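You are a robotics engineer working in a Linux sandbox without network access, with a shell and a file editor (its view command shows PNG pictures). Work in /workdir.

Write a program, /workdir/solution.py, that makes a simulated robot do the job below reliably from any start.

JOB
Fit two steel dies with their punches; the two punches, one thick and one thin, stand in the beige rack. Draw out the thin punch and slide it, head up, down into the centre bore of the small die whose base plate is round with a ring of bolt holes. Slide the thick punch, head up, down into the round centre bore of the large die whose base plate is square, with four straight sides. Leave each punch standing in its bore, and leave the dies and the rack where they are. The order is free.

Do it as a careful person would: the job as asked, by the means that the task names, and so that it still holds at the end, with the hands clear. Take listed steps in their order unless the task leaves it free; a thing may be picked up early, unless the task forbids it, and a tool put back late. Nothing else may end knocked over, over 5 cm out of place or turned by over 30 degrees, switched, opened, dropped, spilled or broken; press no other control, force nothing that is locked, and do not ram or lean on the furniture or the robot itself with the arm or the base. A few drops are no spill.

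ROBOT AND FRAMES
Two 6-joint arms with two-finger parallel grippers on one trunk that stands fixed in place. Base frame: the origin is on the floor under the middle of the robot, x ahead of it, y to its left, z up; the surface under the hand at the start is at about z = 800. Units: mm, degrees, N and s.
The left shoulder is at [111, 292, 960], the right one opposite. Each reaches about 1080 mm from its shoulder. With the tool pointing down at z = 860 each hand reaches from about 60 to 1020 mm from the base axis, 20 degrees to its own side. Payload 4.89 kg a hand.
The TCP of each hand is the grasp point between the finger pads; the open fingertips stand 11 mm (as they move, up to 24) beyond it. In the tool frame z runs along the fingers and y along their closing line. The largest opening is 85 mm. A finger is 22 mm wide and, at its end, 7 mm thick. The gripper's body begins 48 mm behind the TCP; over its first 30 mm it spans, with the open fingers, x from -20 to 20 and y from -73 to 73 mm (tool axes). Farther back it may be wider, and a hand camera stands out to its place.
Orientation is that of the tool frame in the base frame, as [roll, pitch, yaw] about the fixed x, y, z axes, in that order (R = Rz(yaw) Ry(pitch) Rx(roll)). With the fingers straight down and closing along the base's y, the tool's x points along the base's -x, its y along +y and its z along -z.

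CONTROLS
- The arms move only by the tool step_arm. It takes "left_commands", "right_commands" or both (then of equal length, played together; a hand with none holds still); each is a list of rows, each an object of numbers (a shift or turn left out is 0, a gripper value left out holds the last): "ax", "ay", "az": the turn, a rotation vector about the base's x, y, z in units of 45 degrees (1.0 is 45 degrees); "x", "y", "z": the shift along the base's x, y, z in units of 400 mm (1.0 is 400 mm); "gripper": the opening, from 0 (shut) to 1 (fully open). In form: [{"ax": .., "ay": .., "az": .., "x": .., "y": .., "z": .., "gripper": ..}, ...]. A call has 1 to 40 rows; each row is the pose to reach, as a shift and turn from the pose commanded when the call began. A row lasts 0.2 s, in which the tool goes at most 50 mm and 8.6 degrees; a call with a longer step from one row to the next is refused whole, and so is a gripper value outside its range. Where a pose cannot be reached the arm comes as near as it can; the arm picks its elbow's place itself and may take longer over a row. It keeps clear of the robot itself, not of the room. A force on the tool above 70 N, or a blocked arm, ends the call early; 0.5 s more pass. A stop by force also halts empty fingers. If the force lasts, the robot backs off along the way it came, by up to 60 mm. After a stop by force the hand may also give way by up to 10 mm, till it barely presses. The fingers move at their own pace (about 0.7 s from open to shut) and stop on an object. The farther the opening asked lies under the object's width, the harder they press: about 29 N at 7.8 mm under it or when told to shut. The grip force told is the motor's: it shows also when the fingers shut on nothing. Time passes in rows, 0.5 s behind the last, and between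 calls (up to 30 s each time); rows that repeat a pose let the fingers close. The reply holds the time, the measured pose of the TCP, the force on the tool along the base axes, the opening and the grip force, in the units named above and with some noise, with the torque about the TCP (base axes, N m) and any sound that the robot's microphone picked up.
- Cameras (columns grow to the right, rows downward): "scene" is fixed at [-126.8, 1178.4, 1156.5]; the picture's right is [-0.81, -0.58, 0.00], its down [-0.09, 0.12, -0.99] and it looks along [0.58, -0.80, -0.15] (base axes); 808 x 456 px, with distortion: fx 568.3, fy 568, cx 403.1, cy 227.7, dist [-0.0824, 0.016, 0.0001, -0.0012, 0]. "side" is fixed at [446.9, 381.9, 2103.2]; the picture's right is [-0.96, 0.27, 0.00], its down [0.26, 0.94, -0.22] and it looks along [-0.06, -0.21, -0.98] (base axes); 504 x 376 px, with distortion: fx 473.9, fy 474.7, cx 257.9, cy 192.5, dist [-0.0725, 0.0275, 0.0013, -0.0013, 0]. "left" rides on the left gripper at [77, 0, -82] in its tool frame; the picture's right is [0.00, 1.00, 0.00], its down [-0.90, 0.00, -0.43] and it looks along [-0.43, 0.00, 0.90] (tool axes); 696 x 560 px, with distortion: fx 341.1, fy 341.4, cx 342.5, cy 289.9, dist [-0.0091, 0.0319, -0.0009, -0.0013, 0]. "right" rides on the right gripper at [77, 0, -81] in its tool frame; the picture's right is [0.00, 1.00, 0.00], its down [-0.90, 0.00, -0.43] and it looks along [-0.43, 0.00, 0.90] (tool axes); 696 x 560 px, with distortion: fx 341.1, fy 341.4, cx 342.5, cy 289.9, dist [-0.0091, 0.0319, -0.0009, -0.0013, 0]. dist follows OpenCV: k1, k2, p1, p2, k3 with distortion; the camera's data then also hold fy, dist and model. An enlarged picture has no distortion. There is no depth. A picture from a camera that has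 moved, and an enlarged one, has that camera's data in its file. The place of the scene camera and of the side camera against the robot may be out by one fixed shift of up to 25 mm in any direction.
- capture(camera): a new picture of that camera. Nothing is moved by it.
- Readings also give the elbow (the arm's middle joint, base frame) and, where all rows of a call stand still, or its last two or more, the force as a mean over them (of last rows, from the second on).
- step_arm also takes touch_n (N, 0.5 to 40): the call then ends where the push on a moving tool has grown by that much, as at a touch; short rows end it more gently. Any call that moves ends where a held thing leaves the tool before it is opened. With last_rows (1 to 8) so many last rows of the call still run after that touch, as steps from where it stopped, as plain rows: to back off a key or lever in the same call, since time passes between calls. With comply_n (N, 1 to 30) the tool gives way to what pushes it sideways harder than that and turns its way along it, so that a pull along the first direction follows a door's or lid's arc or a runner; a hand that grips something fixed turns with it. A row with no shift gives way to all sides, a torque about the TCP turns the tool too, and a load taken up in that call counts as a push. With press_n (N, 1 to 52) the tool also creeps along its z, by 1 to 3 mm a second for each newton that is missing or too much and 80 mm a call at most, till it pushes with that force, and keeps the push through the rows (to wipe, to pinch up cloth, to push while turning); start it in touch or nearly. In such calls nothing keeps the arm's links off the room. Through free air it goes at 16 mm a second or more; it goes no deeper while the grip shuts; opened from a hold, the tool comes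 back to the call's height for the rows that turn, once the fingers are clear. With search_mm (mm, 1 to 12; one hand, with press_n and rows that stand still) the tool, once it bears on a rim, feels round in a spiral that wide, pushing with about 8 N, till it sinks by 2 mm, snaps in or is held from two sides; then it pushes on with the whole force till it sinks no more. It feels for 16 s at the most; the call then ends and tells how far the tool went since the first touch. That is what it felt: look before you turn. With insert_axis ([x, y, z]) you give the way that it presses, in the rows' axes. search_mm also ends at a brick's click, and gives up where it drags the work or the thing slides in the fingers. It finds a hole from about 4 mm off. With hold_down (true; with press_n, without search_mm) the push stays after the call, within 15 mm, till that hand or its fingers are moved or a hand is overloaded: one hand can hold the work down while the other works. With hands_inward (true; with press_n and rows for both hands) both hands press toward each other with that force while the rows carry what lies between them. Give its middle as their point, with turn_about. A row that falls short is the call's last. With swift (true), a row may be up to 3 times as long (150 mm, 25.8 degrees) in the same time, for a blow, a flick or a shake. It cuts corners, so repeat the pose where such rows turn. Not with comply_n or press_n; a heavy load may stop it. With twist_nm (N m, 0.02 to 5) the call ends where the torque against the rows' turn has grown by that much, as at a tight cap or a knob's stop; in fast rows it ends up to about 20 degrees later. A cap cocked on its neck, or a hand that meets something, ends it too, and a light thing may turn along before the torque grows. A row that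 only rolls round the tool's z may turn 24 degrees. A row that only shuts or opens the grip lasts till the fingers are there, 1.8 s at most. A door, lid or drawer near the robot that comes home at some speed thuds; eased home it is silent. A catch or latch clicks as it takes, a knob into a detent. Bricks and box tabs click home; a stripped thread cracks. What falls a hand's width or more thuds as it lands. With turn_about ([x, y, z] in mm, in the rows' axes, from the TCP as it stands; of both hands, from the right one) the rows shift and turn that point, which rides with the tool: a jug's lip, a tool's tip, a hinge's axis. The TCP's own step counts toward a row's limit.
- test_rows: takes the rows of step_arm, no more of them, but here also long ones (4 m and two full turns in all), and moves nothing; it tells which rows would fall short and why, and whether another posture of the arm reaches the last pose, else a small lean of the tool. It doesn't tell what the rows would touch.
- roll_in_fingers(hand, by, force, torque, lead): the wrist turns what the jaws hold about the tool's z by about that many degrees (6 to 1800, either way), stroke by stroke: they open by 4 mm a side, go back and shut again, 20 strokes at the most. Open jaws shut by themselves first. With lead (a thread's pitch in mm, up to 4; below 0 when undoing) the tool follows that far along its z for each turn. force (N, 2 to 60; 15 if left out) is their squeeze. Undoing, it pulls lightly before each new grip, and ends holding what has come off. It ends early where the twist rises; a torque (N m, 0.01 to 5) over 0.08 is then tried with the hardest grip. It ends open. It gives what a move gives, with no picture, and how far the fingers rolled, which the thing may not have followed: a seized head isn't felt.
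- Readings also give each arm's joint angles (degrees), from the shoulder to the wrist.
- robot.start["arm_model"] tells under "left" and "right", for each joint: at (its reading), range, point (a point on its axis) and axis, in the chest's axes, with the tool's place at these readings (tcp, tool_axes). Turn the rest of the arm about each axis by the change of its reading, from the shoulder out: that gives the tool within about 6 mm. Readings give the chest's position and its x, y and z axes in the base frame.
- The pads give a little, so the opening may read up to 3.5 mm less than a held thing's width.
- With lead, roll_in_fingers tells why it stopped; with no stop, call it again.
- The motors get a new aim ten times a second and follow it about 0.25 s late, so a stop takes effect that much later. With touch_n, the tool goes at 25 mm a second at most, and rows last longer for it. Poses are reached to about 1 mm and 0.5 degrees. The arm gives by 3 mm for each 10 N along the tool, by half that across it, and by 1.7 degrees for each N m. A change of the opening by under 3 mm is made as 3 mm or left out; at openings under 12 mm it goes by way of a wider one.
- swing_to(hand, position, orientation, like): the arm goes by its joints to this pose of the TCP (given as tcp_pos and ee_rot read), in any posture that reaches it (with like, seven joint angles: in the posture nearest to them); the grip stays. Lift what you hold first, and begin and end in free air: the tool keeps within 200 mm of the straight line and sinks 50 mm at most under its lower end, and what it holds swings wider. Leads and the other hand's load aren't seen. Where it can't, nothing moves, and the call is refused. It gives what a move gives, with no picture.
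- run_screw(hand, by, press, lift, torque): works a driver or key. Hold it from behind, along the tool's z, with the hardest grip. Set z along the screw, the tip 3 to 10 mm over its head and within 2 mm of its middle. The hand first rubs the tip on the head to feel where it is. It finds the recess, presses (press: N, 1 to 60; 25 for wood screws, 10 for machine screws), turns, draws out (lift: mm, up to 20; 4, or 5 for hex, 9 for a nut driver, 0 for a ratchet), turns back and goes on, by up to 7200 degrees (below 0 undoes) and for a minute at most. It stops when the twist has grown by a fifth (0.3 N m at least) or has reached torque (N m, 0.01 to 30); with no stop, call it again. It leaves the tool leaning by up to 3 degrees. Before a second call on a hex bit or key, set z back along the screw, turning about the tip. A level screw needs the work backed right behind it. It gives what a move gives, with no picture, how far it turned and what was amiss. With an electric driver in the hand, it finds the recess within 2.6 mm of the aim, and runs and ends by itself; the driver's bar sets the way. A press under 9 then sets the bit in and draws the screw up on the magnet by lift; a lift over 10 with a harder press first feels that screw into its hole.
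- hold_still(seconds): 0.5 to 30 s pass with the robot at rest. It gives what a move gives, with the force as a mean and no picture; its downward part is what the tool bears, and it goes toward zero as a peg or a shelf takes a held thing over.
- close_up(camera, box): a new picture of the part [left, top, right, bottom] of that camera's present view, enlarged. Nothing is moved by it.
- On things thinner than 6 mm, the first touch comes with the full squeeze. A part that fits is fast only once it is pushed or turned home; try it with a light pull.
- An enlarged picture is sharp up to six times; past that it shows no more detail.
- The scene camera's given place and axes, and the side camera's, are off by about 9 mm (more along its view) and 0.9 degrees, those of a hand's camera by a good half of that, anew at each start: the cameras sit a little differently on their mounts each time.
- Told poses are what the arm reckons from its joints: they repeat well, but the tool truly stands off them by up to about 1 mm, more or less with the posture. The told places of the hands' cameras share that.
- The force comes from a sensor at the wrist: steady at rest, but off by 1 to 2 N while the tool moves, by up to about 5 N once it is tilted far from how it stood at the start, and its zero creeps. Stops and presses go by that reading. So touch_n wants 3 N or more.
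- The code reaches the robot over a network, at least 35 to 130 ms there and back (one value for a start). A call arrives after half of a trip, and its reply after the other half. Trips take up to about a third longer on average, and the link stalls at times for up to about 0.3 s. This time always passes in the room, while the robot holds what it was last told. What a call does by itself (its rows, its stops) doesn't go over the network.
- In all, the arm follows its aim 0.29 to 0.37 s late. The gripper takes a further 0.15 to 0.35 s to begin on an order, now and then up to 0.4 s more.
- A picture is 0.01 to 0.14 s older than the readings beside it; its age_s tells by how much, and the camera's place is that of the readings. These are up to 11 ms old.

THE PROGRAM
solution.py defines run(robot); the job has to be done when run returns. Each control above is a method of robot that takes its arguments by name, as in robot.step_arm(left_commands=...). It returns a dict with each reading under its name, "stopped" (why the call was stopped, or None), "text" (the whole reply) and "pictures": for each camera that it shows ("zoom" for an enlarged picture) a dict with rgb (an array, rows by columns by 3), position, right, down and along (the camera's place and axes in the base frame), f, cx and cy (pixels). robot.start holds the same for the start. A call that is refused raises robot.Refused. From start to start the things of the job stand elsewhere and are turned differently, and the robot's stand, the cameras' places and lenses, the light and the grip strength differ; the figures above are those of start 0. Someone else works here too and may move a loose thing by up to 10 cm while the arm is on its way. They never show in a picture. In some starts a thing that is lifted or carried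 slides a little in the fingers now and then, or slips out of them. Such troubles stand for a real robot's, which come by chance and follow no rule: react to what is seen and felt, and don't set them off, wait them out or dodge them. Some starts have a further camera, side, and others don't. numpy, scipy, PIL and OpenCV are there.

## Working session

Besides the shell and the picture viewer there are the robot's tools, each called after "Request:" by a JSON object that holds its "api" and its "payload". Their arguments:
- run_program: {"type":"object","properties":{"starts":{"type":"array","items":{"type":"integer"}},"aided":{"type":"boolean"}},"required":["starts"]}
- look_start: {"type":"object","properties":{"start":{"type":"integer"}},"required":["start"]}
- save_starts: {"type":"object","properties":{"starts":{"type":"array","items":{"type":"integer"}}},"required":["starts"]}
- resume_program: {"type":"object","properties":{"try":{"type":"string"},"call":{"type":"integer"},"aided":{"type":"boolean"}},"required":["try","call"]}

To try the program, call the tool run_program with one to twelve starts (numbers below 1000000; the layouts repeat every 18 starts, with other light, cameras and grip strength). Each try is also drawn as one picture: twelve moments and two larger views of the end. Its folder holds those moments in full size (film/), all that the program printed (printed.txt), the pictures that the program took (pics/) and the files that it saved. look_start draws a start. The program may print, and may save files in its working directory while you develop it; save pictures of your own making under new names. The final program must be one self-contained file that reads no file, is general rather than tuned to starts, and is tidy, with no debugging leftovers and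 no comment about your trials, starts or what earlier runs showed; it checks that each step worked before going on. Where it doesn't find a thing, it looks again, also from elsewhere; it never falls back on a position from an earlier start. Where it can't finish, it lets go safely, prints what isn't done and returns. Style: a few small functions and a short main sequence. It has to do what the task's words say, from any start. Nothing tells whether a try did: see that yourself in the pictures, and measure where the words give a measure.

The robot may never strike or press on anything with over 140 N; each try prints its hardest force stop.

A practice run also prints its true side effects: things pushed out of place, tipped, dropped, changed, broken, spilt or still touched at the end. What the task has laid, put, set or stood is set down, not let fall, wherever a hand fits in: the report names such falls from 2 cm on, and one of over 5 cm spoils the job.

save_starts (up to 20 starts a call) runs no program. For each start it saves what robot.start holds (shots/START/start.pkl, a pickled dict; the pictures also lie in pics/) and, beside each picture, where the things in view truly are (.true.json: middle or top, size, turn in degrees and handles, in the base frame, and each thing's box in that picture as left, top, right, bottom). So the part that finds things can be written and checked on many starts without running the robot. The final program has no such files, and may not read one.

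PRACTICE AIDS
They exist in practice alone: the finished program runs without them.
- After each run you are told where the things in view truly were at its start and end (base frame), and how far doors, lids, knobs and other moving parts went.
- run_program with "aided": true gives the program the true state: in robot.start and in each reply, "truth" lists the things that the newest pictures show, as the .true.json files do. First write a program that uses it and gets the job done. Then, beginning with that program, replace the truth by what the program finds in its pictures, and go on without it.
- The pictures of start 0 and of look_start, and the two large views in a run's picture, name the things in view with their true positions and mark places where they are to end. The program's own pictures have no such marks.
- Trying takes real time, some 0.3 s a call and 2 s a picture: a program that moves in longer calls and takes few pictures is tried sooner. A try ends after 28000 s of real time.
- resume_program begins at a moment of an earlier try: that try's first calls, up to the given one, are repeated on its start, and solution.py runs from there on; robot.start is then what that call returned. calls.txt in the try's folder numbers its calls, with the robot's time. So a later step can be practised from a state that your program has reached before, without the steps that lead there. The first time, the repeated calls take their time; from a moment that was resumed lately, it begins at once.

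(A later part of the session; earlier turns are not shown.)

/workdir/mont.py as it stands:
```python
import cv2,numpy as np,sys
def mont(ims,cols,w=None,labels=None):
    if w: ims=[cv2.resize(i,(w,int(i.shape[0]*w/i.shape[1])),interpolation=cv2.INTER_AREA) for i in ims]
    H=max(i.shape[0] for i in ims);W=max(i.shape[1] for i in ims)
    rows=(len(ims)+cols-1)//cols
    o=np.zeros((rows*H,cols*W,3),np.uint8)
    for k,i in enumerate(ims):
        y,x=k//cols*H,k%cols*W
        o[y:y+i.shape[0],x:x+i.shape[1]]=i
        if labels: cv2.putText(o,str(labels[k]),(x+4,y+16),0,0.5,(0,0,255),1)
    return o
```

View /workdir/view/a.png

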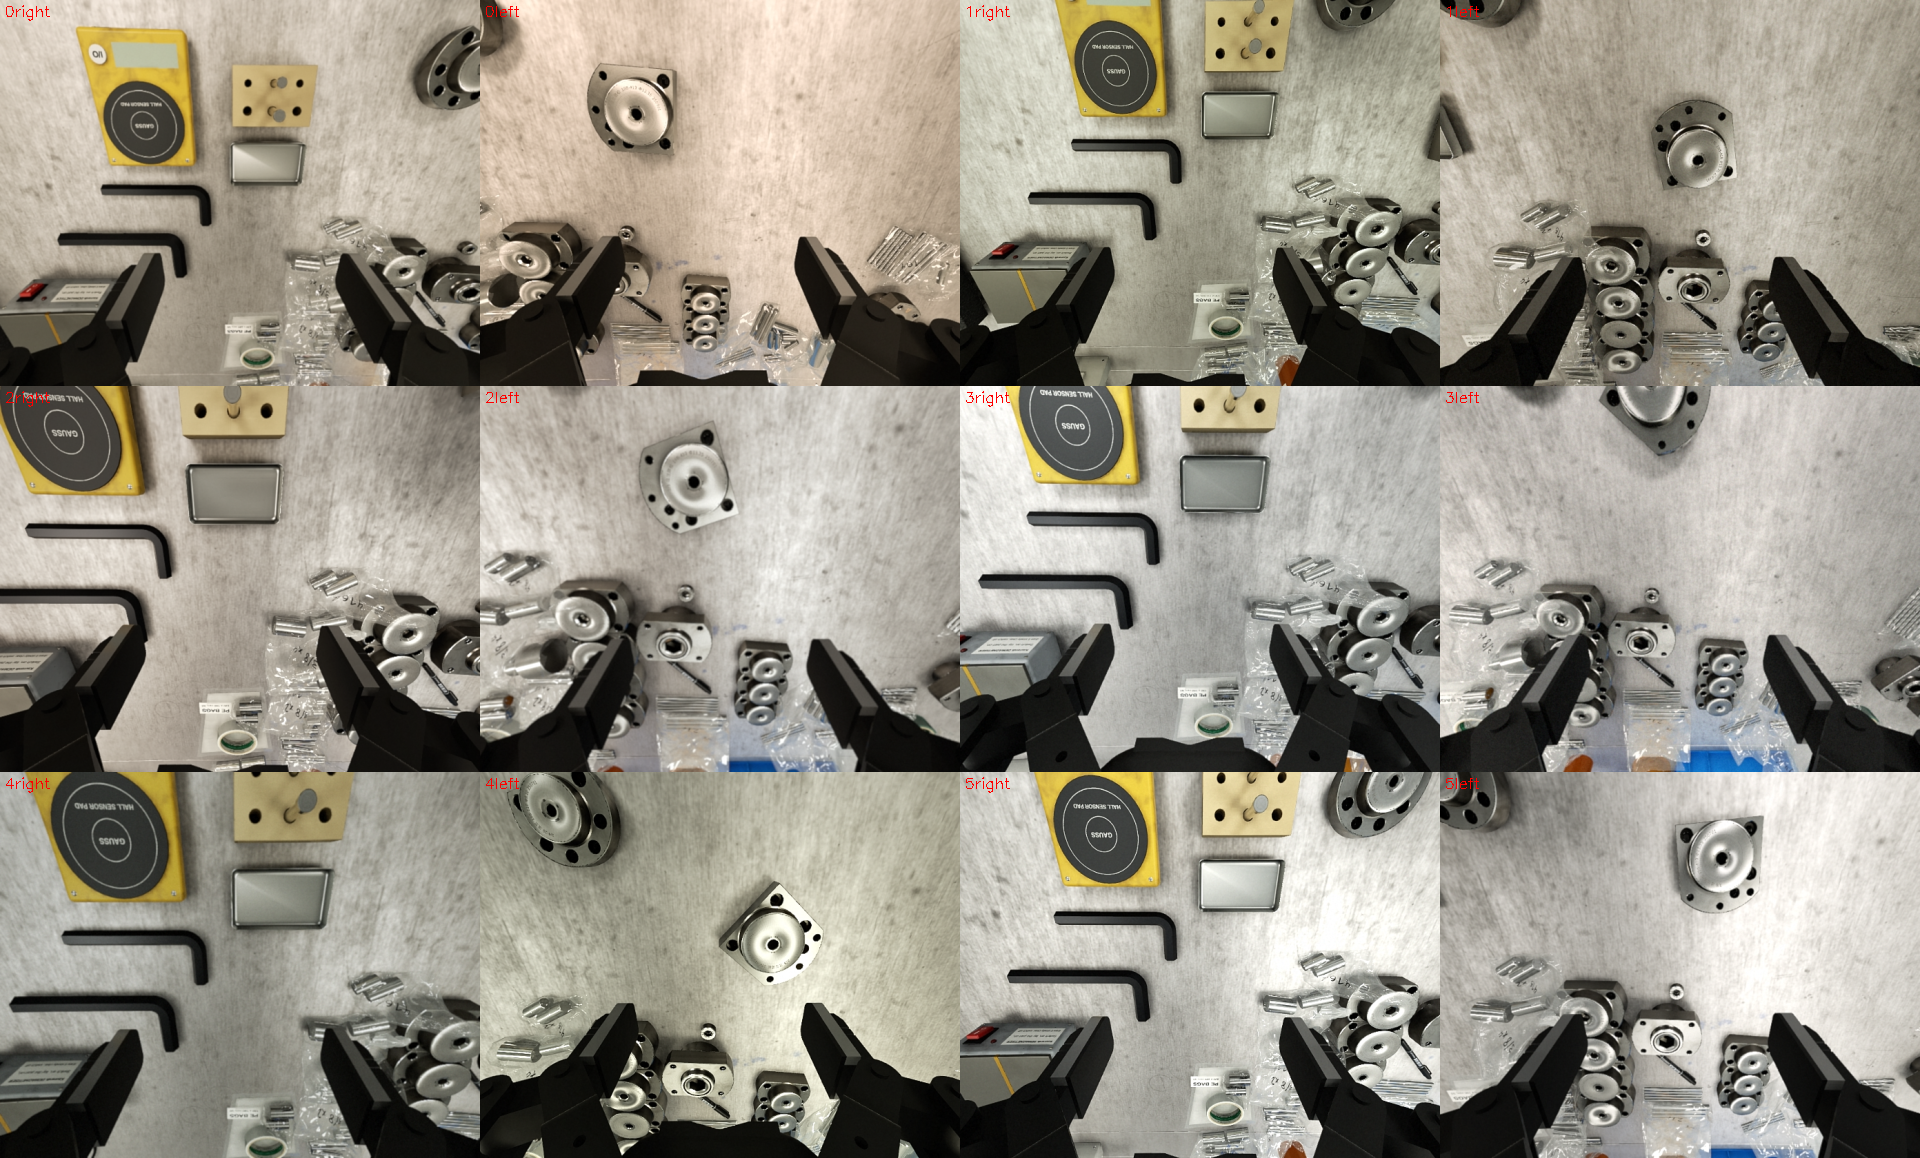

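View /workdir/view/b.png

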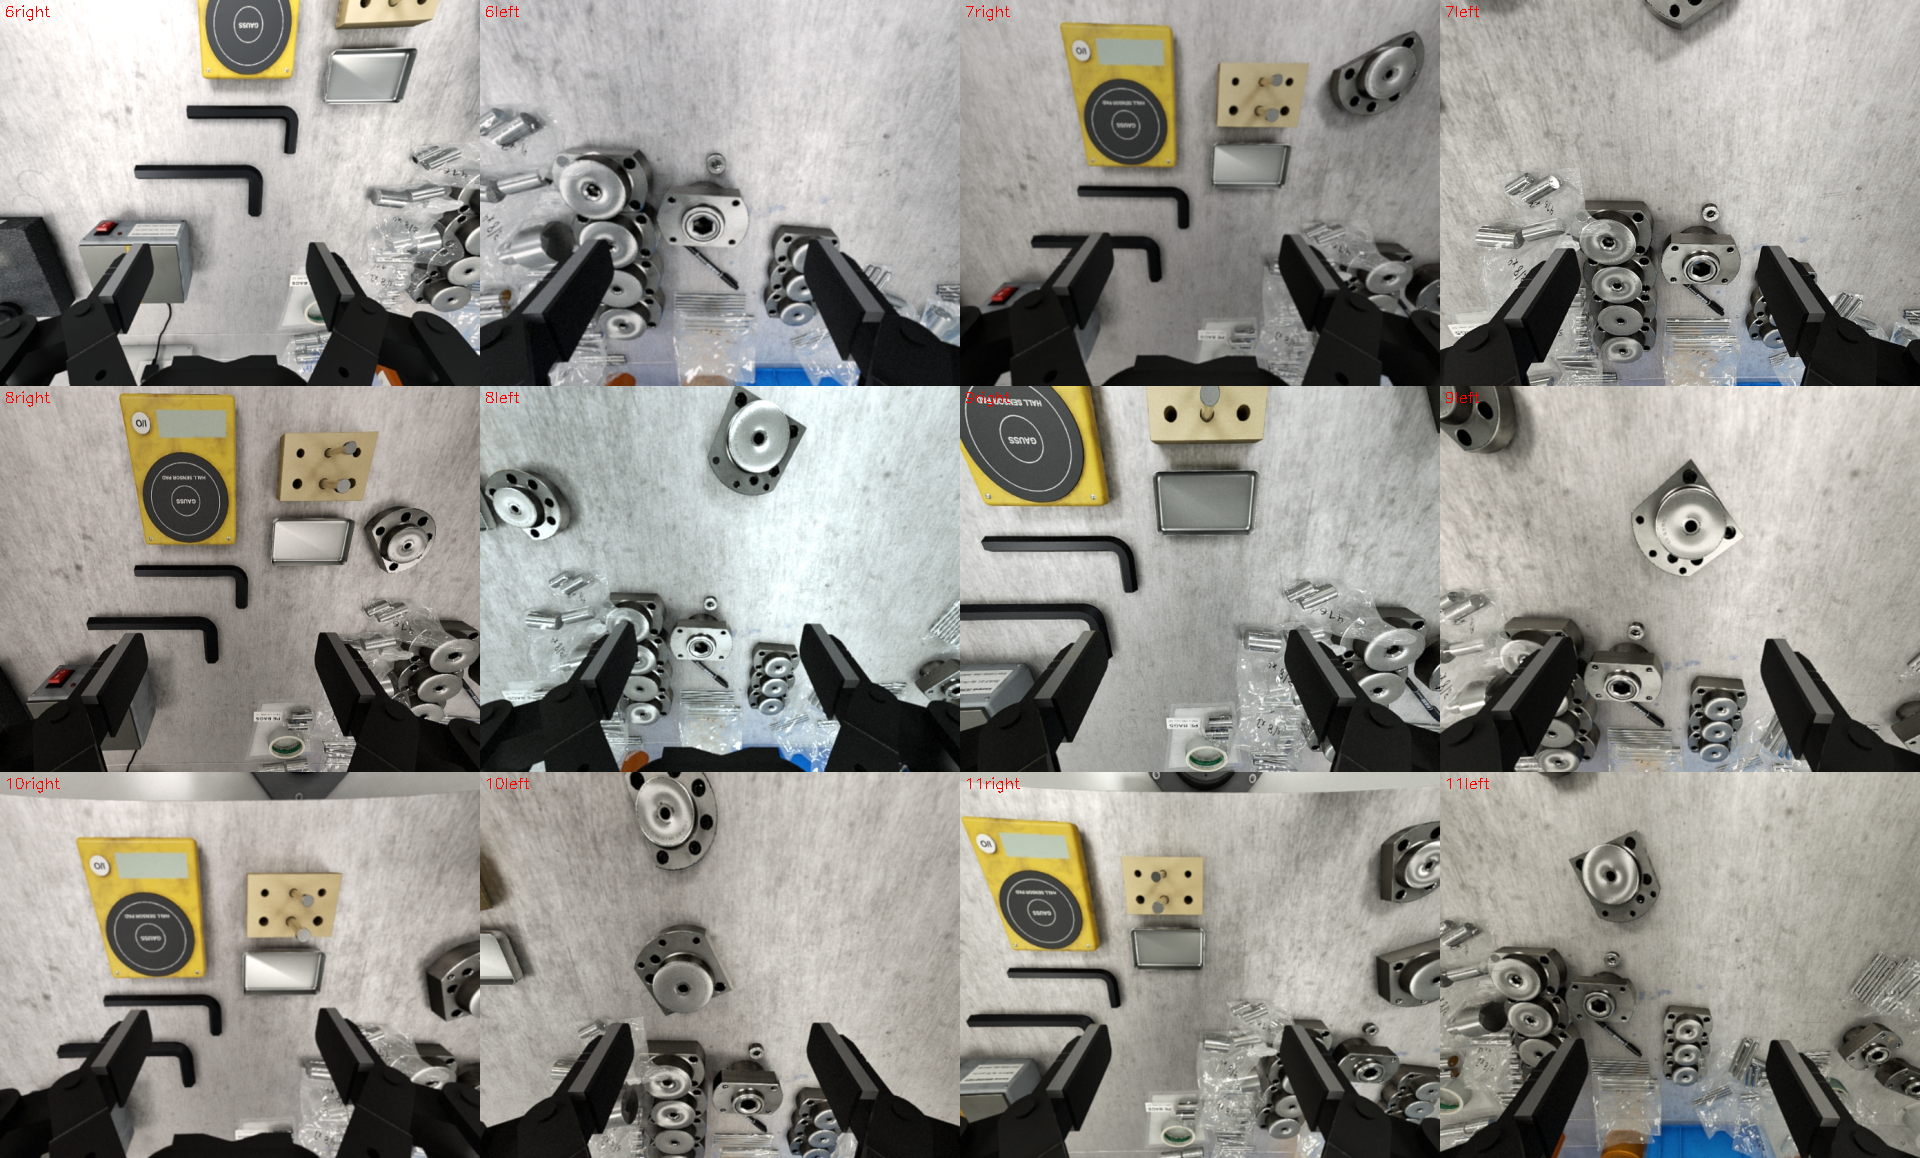

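```bash
cd /workdir; cat > lib0.py <<'E'
import numpy as np, cv2, pickle
from scipy.spatial.transform import Rotation as Rot
DOWN=Rot.from_euler('xyz',[180,0,180],degrees=True)
def yawed(a,tilt=0): return Rot.from_euler('z',a,degrees=True)*Rot.from_euler('y',tilt,degrees=True)*DOWN
class R:
    def __init__(s,robot): s.r=robot; s.last=robot.start
    def pose(s,h='left'): return np.array(s.last[h+'_tcp_pos'],float),Rot.from_euler('xyz',s.last[h+'_ee_rot'],degrees=True)
    def rows(s,h,p,rot,step=45,g=None,hold=1):
        p0,r0=s.pose(h)
        d=np.zeros(3) if p is None else np.array(p,float)-p0
        w=np.zeros(3) if rot is None else np.degrees((rot*r0.inv()).as_rotvec())
        n=max(1,int(np.ceil(max(np.linalg.norm(d)/step,np.linalg.norm(w)/8))))
        out=[]
        for k in list(range(1,n+1))+[n]*hold:
            t=k/n
            row=dict(zip('xyz',map(float,d*t/400)));row.update(zip(('ax','ay','az'),map(float,w*t/45)))
            if g is not None: row['gripper']=g/85
            out.append(row)
        return out
    def move(s,p=None,rot=None,h='left',step=45,g=None,hold=1,**kw):
        s.last=s.r.step_arm(**{h+'_commands':s.rows(h,p,rot,step,g,hold)},**kw)
        l=s.last
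        print('move',h,None if p is None else np.round(p,1),'->',l[h+'_tcp_pos'],l[h+'_ee_rot'],'F',l[h+'_ft_force'],'T',l[h+'_torque'],'w',l[h+'_width'],l[h+'_grip_force'],'t',l['time'],l['stopped'],list(l.get('pictures',{})))
        return l
    def cap(s,c='left'):
        r=s.r.capture(camera=c); return r['pictures'][c]
    def zoom(s,box,c='left'):
        r=s.r.close_up(camera=c,box=[int(b) for b in box]); return r['pictures']['zoom']
def proj(pic,P):
    d=np.asarray(P,float)-pic['position']
    z=d@pic['along']
    return np.stack([pic['cx']+pic['f']*(d@pic['right'])/z,pic['cy']+pic['f']*(d@pic['down'])/z],-1)
E
cat lib0.py > solution.py; cat >> solution.py <<'E'
def run(robot):
    r=R(robot)
    T={t['name']:t for t in robot.start['truth']}
    print(T.keys())
    r.move([450,-560,1120],DOWN,h='right')
    print(r.last['text'])
    def zoomat(P,half):
        pic=r.cap(); u,v=proj(pic,P)
        z=r.zoom([u-half,v-half,u+half,v+half]); print({k:(v if k!='rgb' else v.shape) for k,v in z.items()})
    for n,z in(('19b-410 die bore',856),('19b-110 die bore',844)):
        P=np.array(T[n]['top']);P[2]=z
        r.move(P+[0,0,100],DOWN); zoomat(P,110); zoomat(P,40)
        r.move(P+[77,0,100],DOWN); zoomat(P,110); zoomat(P,40)
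    P=np.array(T['thin punch']['centre'])
    r.move([P[0],P[1]+100,1000],DOWN)
    r.move(P+[18,0,120],DOWN); zoomat(P+[18,0,10],110)
    r.move(P+[18,60,100],yawed(-90,-35)); zoomat(P+[18,0,10],110);zoomat(P+[0,0,40],30)
    print(r.last['text'])
E
```

```text
(no output)
```

Request:
{"api": "run_program", "payload": {"starts": [0], "aided": true}}

```text
start 0: the program ran to its end; ended at 18 s after 30 calls; force stops 0; side effects: none; picture: runs/002_start0/film.png
truly, at the start (base frame, mm): thin punch middle [462.0, -80.0, 853.0], turned -90.0 degrees; 19b-110 die bore top [448.0, 187.0, 800.0], turned -113.0 degrees; thick punch middle [498.0, -80.0, 853.0], turned -90.0 degrees; 19b-410 die bore top [556.0, 396.0, 800.0], turned 178.0 degrees; square-flanged die middle [556.0, 382.0, 828.0], turned 176.0 degrees; punch rack middle [480.0, -80.0, 818.0], turned -90.0 degrees; small parts tray middle [585.0, -80.0, 810.0], turned -90.0 degrees; field meter middle [492.0, -270.0, 816.0], turned -90.0 degrees; hex die insert middle [762.0, 335.0, 806.0], turned -90.0 degrees; small hex key middle [665.0, -275.0, 809.0], turned -90.0 degrees; field meter's power key middle [430.0, -316.0, 832.0], slid to -0.0 (shut 0.0, open 2.0); large hex die lock screw middle [827.0, 318.0, 844.0], turned to 0.0 degrees (shut 0.0, open 360.0); large hex die middle [827.0, 318.0, 831.0], turned -93.0 degrees; small hex-bored die middle [894.0, 474.0, 822.0], turned -96.0 degrees; stub punch bag middle [724.0, 110.0, 837.0], turned -90.0 degrees; large hex key middle [778.0, -355.0, 812.0], turned -90.0 degrees
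truly, at the end (base frame, mm): thin punch middle [462.0, -80.0, 853.0], turned -90.0 degrees; 19b-110 die bore top [448.0, 187.0, 800.0], turned -113.0 degrees; thick punch middle [498.0, -80.0, 853.0], turned -90.0 degrees; 19b-410 die bore top [556.0, 396.0, 800.0], turned 178.0 degrees; punch rack middle [480.0, -80.0, 818.0], turned -90.0 degrees; small parts tray middle [585.0, -80.0, 810.0], turned -90.0 degrees; round-flanged die middle [457.0, 182.0, 822.0], turned -118.0 degrees; field meter middle [492.0, -270.0, 816.0], turned -90.0 degrees; stub punch bag middle [724.0, 110.0, 837.0], turned -90.0 degrees; press ram middle [520.0, -835.0, 1012.0], slid to 0.0 (shut 0.0, open 40.0); carbide insert middle [430.0, -705.0, 836.0], slid to 0.0 (shut 0.0, open 10.0); small hex key middle [665.0, -275.0, 809.0], turned -90.0 degrees; field meter's power key middle [430.0, -316.0, 832.0], slid to -0.0 (shut 0.0, open 2.0); carbide insert middle [520.0, -705.0, 836.0], slid to 0.0 (shut 0.0, open 10.0); die case middle [430.0, -705.0, 820.0], turned -90.0 degrees; die case middle [520.0, -705.0, 820.0], turned -90.0 degrees
truly, parts that move: field meter's power key slides from 0 (shut) to 2 (open) mm: -0 at the start, -0 to -0 on the way, -0 at the end; large hex die lock screw turns from 0 (shut) to 360 (open) degrees: 0 at the start, 0 to 0 on the way, 0 at the end; press lever turns from 0 (shut) to 127 (open) degrees: -0 at the start, -0 to -0 on the way, -0 at the end; press ram slides from 0 (shut) to 40 (open) mm: 0 at the start, 0 to 0 on the way, 0 at the end; carbide insert slides from 0 (shut) to 10 (open) mm: 0 at the start, 0 to 0 on the way, 0 at the end
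10.4 None []
{'position': array([ 448.8,  186.9, 1026. ]), 'right': array([-3.e-04,  1.e+00, -1.e-04]), 'down': array([9.028e-01, 3.000e-04, 4.302e-01]), 'along': array([ 0.4302, -0.    , -0.9028]), 'f': 882.0, 'cx': 348.9, 'cy': 703.5, 'age_s': 0.025, 'rgb': (562, 696, 3)}
{'position': array([ 448.6,  186.9, 1026. ]), 'right': array([-2.e-04,  1.e+00, -1.e-04]), 'down': array([9.026e-01, 3.000e-04, 4.305e-01]), 'along': array([ 0.4305, -0.    , -0.9026]), 'f': 2408.2, 'cx': 350.8, 'cy': 1442.1, 'age_s': 0.024, 'rgb': (562, 696, 3)}
move left [ 462.   20. 1000.] -> [461.5, 20.0, 999.8] [179.9, 0.0, -180.0] F [-0.2, 0.3, -0.5] T [-0.04, -0.03, 0.02] w 85.0 0.1 t 12.7 None []
move left [480. -80. 973.] -> [480.2, -80.2, 972.6] [179.9, 0.0, -180.0] F [-0.4, 0.2, -0.7] T [-0.01, -0.05, 0.01] w 85.0 0.1 t 14.2 None []
{'position': array([ 403.1,  -80. , 1054.3]), 'right': array([-3.e-04,  1.e+00,  4.e-04]), 'down': array([9.028e-01, 1.000e-04, 4.301e-01]), 'along': array([ 4.301e-01,  5.000e-04, -9.028e-01]), 'f': 871.2, 'cx': 348.7, 'cy': 336.5, 'age_s': 0.027, 'rgb': (562, 696, 3)}
move left [480. -20. 953.] -> [479.9, -19.9, 953.9] [-179.9, 34.9, 89.9] F [0.0, 0.8, -1.1] T [-0.14, -0.04, 0.02] w 85.0 0.1 t 17.6 None []
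{'position': array([480. ,  89.7, 976.8]), 'right': array([ 1.    , -0.0021, -0.0017]), 'down': array([ 4.000e-04, -4.945e-01,  8.691e-01]), 'along': array([-0.0026, -0.8692, -0.4945]), 'f': 871.2, 'cx': 346.1, 'cy': 346.7, 'age_s': 0.052, 'rgb': (562, 696, 3)}
{'position': array([479.9,  89.6, 976.9]), 'right': array([ 1.    , -0.0018, -0.0018]), 'down': array([ 6.000e-04, -4.947e-01,  8.691e-01]), 'along': array([-0.0024, -0.8691, -0.4947]), 'f': 3193.5, 'cx': 652.2, 'cy': 102.2, 'age_s': 0.045, 'rgb': (562, 696, 3)}
time: 17.6
left_tcp_pos: [479.9, -19.9, 953.9]
left_ee_rot: [-179.9, 34.9, 89.9]
left_ft_force: [0.0, 0.8, -1.1]
left_torque: [-0.14, -0.04, 0.02]
left_width: 85.0
left_grip_force: 0.1
left_joint angles: [20.7, 13.2, 0.0, 115.5, 142.3, 57.6, -65.5]
left_elbow: [148.1, 378.9, 1374.0]
right_tcp_pos: [449.2, -559.8, 1120.1]
right_ee_rot: [-180.0, 0.0, 180.0]
right_ft_force: [0.2, -0.4, 0.2]
right_torque: [0.06, 0.03, -0.01]
right_width: 85.0
right_grip_force: 0.1
right_joint angles: [-38.6, -13.7, 0.0, 105.3, 91.6, 90.0, -38.6]
right_elbow: [-13.8, -351.9, 1373.0]
left joints allow a turn about the tool's z of: [110.0, -240.0]
chest position: [-0.0, 0.0, 960.1]
chest axes: [[1.0, 0.0, 0.0001], [0.0, 1.0, 0.0], [-0.0001, 0.0, 1.0]]
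```

```bash
cd /workdir; ls -R runs/002_start0 | head -70; cat runs/002_start0/printed.txt | head -30; cat runs/002_start0/calls.txt | head -40
```

```text
runs/002_start0:
calls.txt
film
film.png
pics
printed.txt
solution.py

runs/002_start0/film:
00_0s.png
01_0s.png
02_6s.png
03_6s.png
04_6s.png
05_13s.png
06_13s.png
07_18s.png
08_18s.png
09_18s.png
10_18s.png
11_18s.png

runs/002_start0/pics:
000_left.json
000_left.png
000_right.json
000_right.png
000_scene.json
000_scene.png
000_side.json
000_side.png
003_left.json
003_left.png
004_zoom.json
004_zoom.png
005_left.json
005_left.png
006_zoom.json
006_zoom.png
009_left.json
009_left.png
010_zoom.json
010_zoom.png
011_left.json
011_left.png
012_zoom.json
012_zoom.png
014_left.json
014_left.png
015_zoom.json
015_zoom.png
016_left.json
016_left.png
017_zoom.json
017_zoom.png
019_left.json
019_left.png
020_zoom.json
020_zoom.png
021_left.json
021_left.png
022_zoom.json
022_zoom.png
026_left.json
026_left.png
027_zoom.json
027_zoom.png
029_left.json
029_left.png
030_zoom.json
dict_keys(['thin punch', '19b-110 die bore', 'thick punch', '19b-410 die bore', 'square-flanged die', 'punch rack', 'small parts tray', 'field meter', 'hex die insert', 'small hex key', "field meter's power key", 'large hex die lock screw', 'large hex die', 'small hex-bored die', 'stub punch bag', 'large hex key'])
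move right [ 450 -560 1120] -> [449.0, -559.9, 1120.0] [179.9, 0.0, 180.0] F [-0.2, -0.2, 0.1] T [0.03, -0.01, 0.0] w 85.0 0.1 t 2.9 None []
time: 2.9
left_tcp_pos: [598.7, 490.2, 1076.9]
left_ee_rot: [180.0, 0.0, -180.0]
left_ft_force: [-0.2, 0.2, -0.5]
left_torque: [-0.02, -0.02, 0.0]
left_width: 85.0
left_grip_force: 0.0
left_joint angles: [-21.7, 5.3, 0.0, 94.1, 99.5, 90.0, -21.7]
left_elbow: [98.9, 428.2, 1383.0]
right_tcp_pos: [449.0, -559.9, 1120.0]
right_ee_rot: [179.9, 0.0, 180.0]
right_ft_force: [-0.2, -0.2, 0.1]
right_torque: [0.03, -0.01, 0.0]
right_width: 85.0
right_grip_force: 0.1
right_joint angles: [-38.7, -13.7, 0.0, 105.3, 91.5, 89.9, -38.7]
right_elbow: [-13.8, -351.9, 1373.0]
right joints allow a turn about the tool's z of: [210.0, -130.0]
chest position: [-0.0, 0.0, 960.1]
chest axes: [[1.0, -0.0001, 0.0], [0.0001, 1.0, 0.0], [0.0, 0.0, 1.0]]
move left [556. 396. 956.] -> [555.6, 396.0, 956.0] [180.0, 0.0, -180.0] F [-0.3, 0.3, -0.1] T [-0.04, -0.04, 0.01] w 85.0 0.1 t 4.5 None []
{'position': array([ 478.7,  396.2, 1037.5]), 'right': array([-4.e-04,  1.e+00,  2.e-04]), 'down': array([9.024e-01, 3.000e-04, 4.308e-01]), 'along': array([ 4.308e-01,  4.000e-04, -9.024e-01]), 'f': 871.2, 'cx': 351.3, 'cy': 318.5, 'age_s': 0.045, 'rgb': (562, 696, 3)}
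{'position': array([ 478.6,  396.2, 1037.6]), 'right': array([-4.e-04,  1.e+00,  0.e+00]), 'down': array([9.024e-01, 4.000e-04, 4.307e-01]), 'along': array([ 4.307e-01,  2.000e-04, -9.024e-01]), 'f': 2395.9, 'cx': 351.3, 'cy': 385.4, 'age_s': 0.049, 'rgb': (562, 696, 3)}
move left [633. 396. 956.] -> [632.6, 396.0, 955.7] [180.0, -0.1, -180.0] F [-0.1, 0.6, -0.1] T [-0.09, -0.02, 0.01] w 85.0 0.1 t 6.1 None []
{'position': array([ 556. ,  396.1, 1037.5]), 'right': array([-6.e-04,  1.e+00,  2.e-04]), 'down': array([9.026e-01, 4.000e-04, 4.304e-01]), 'along': array([ 4.304e-01,  4.000e-04, -9.026e-01]), 'f': 881.3, 'cx': 348.9, 'cy': 698.1, 'age_s': 0.053, 'rgb': (562, 696, 3)}
{'position': array([ 555.9,  396.1, 1037.4]), 'right': array([-6.e-04,  1.e+00,  1.e-04]), 'down': array([9.025e-01, 5.000e-04, 4.306e-01]), 'along': array([ 4.306e-01,  3.000e-04, -9.025e-01]), 'f': 2410.7, 'cx': 350.8, 'cy': 1429.2, 'age_s': 0.033, 'rgb': (562, 696, 3)}
move left [448. 187. 944.] -> [448.2, 187.2, 944.1] [180.0, 0.1, -180.0] F [-0.4, 0.2, -0.5] T [-0.02, -0.06, 0.02] w 85.0 0.0 t 8.8 None []
{'position': array([ 371.5,  187.6, 1025.3]), 'right': array([-5.e-04,  1.e+00,  1.e-04]), 'down': array([9.024e-01, 4.000e-04, 4.309e-01]), 'along': array([ 4.309e-01,  3.000e-04, -9.024e-01]), 'f': 870.9, 'cx': 351.3, 'cy': 321.2, 'age_s': 0.027, 'rgb': (562, 696, 3)}
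1 2.9 s step_arm
2 4.5 s step_arm
3 4.6 s capture
4 4.7 s close_up
5 4.8 s capture
6 4.9 s close_up
7 6.1 s step_arm
8 6.2 s capture
9 6.3 s close_up
10 6.4 s capture
11 6.5 s close_up
12 8.8 s step_arm
13 8.8 s capture
14 8.9 s close_up
15 9.0 s capture
16 9.1 s close_up
17 10.4 s step_arm
18 10.4 s capture
19 10.5 s close_up
20 10.6 s capture
21 10.8 s close_up
22 12.7 s step_arm
23 14.2 s step_arm
24 14.2 s capture
25 14.3 s close_up
26 17.6 s step_arm
27 17.7 s capture
28 17.8 s close_up
29 17.9 s capture
30 17.9 s close_up
```

View /workdir/runs/002_start0/film.png

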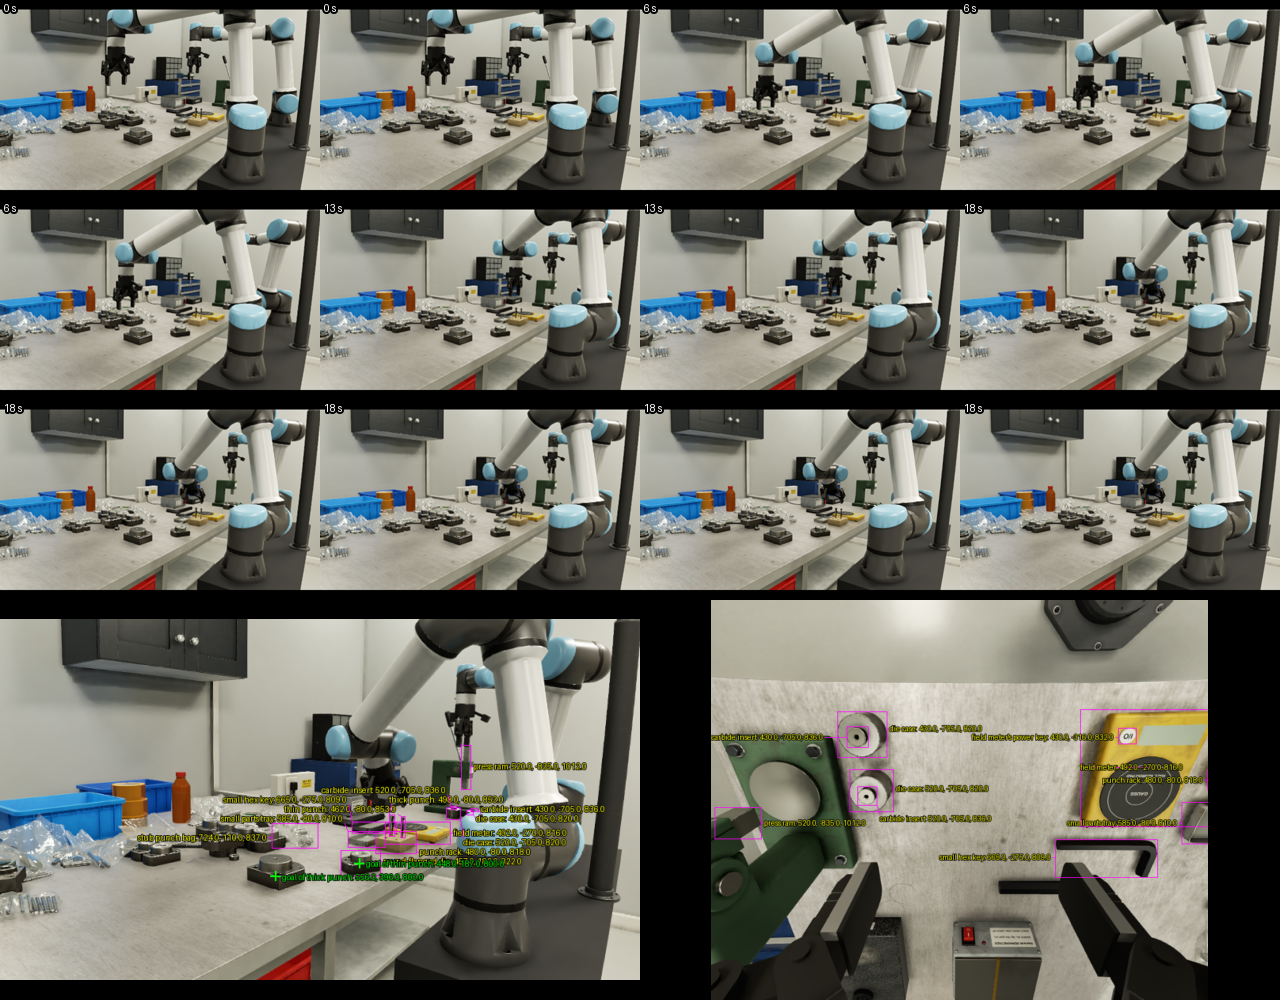

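```bash
cd /workdir; python3 -c "
from mont import *
d='runs/002_start0/pics/'
L=['003_left','004_zoom','006_zoom','009_left','010_zoom','012_zoom']
cv2.imwrite('view/a.png',mont([cv2.imread(d+n+'.png') for n in L],3,None,L))
L=['015_zoom','017_zoom','020_zoom','022_zoom','026_left','027_zoom']
cv2.imwrite('view/b.png',mont([cv2.imread(d+n+'.png') for n in L],3,None,L))
"; ls runs/002_start0/pics/*.png | tail -8
```

```text
runs/002_start0/pics/021_left.png
runs/002_start0/pics/022_zoom.png
runs/002_start0/pics/026_left.png
runs/002_start0/pics/027_zoom.png
runs/002_start0/pics/029_left.png
runs/002_start0/pics/030_zoom.png
runs/002_start0/pics/032_left.png
runs/002_start0/pics/033_zoom.png
```

View /workdir/view/a.png

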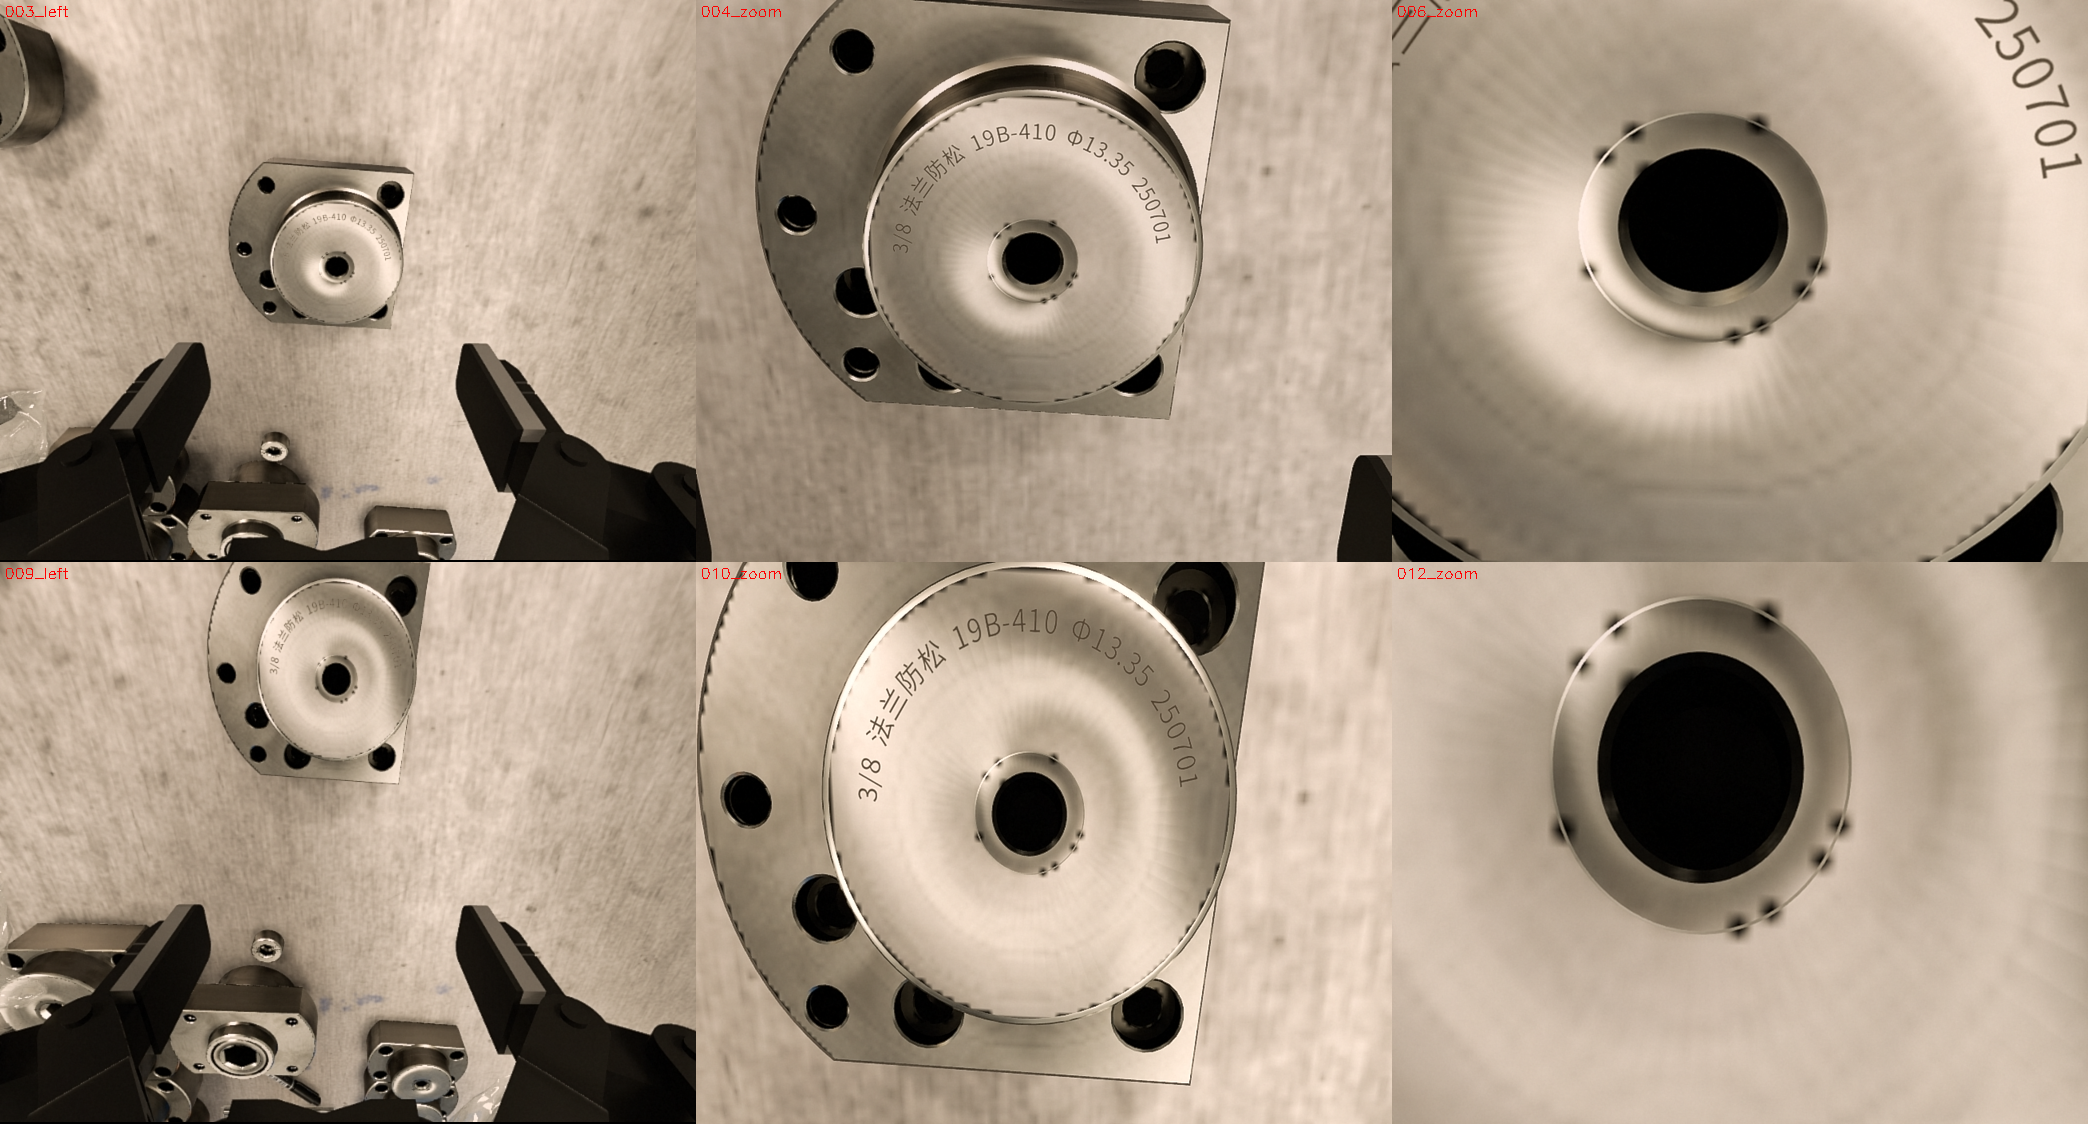

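View /workdir/view/b.png

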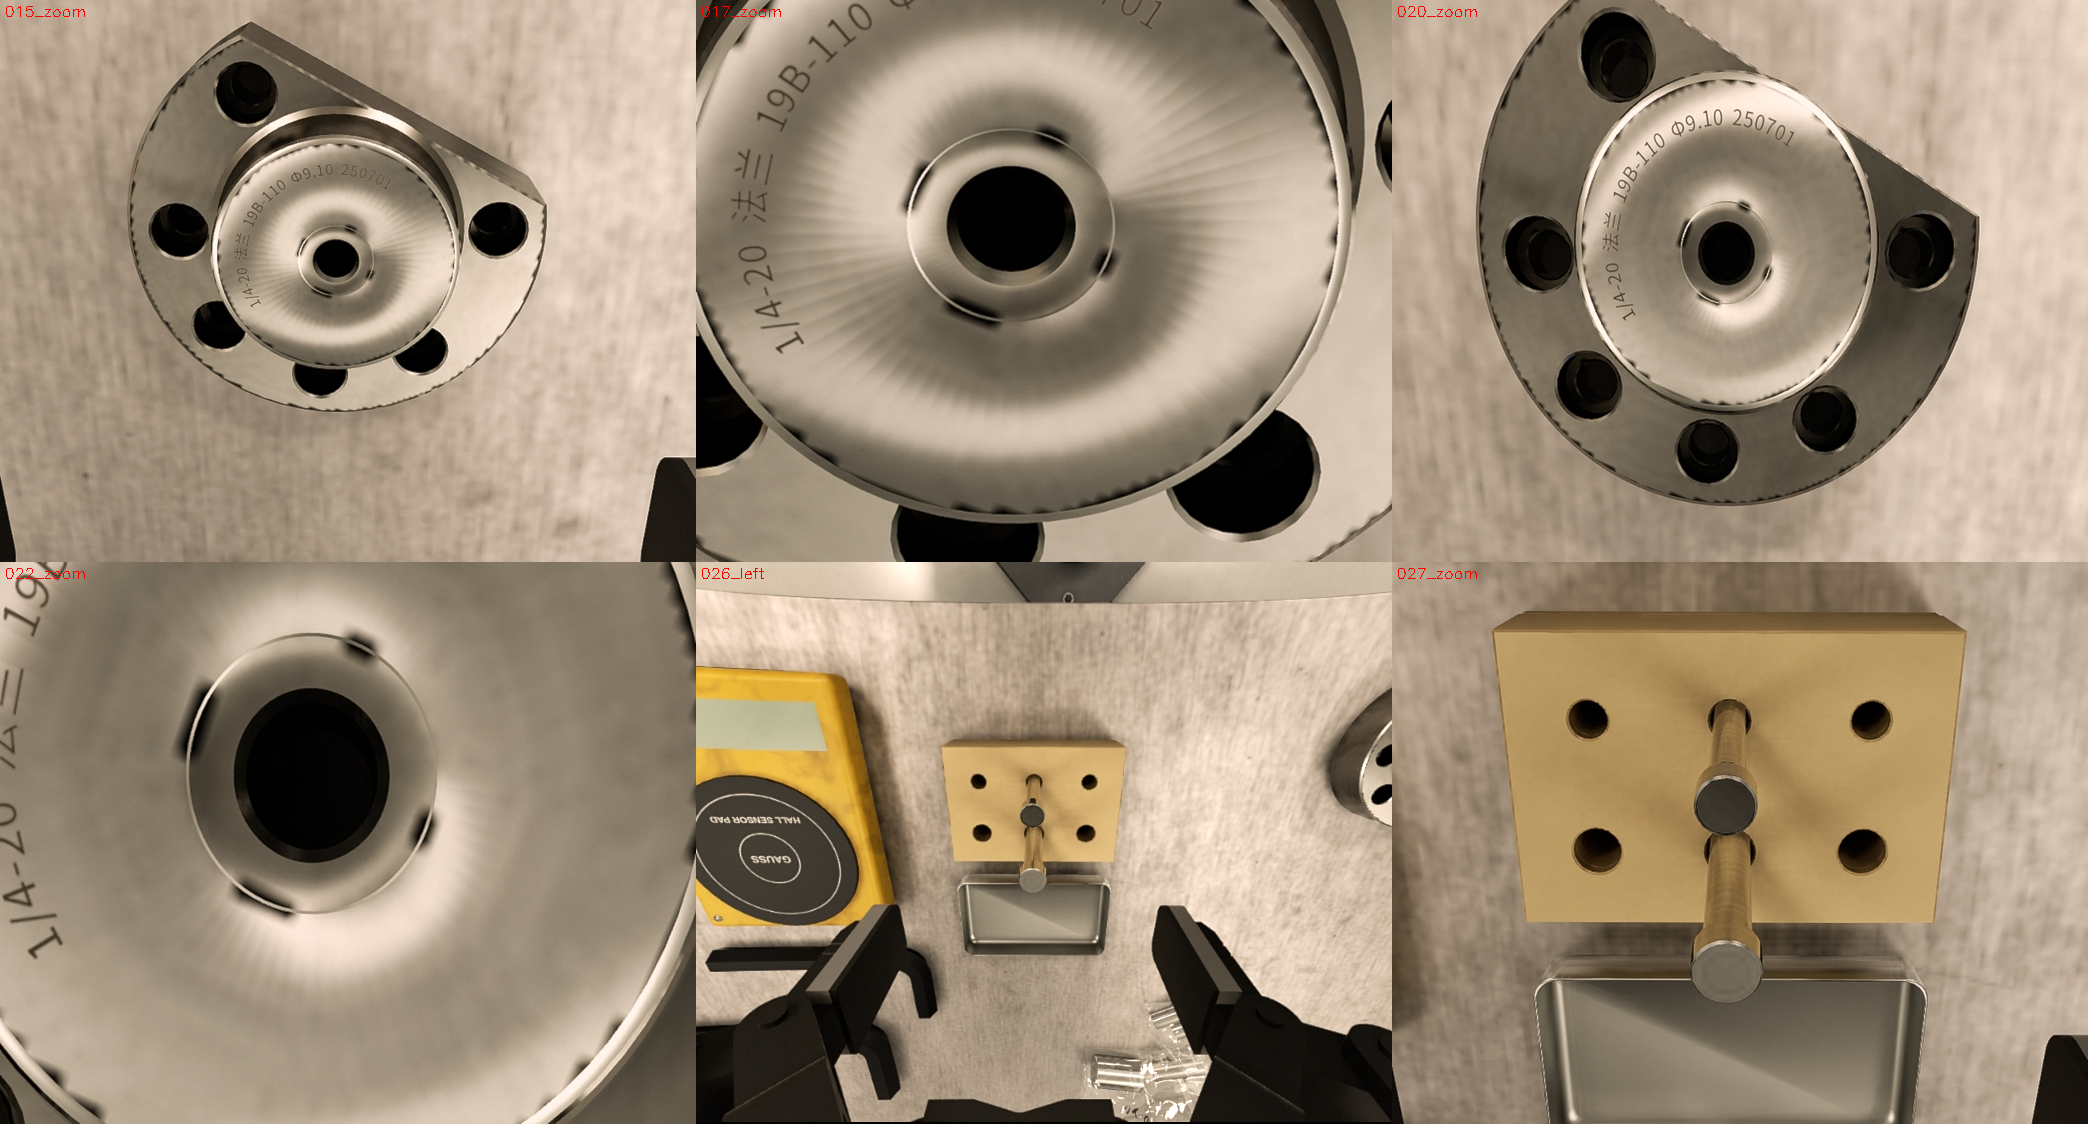

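```bash
cd /workdir; python3 -c "
from mont import *
d='runs/002_start0/pics/'
L=['029_left','030_zoom','033_zoom']
cv2.imwrite('view/a.png',mont([cv2.imread(d+n+'.png') for n in L],3,None,L))
"; cat runs/002_start0/pics/033_zoom.json
```

```text
{"position": [479.9, 89.6, 976.9], "right": [1.0, -0.0018, -0.0018], "down": [0.0006, -0.4947, 0.8691], "along": [-0.0024, -0.8691, -0.4947], "f": 3193.5, "cx": 652.2, "cy": 102.2, "age_s": 0.045}
```

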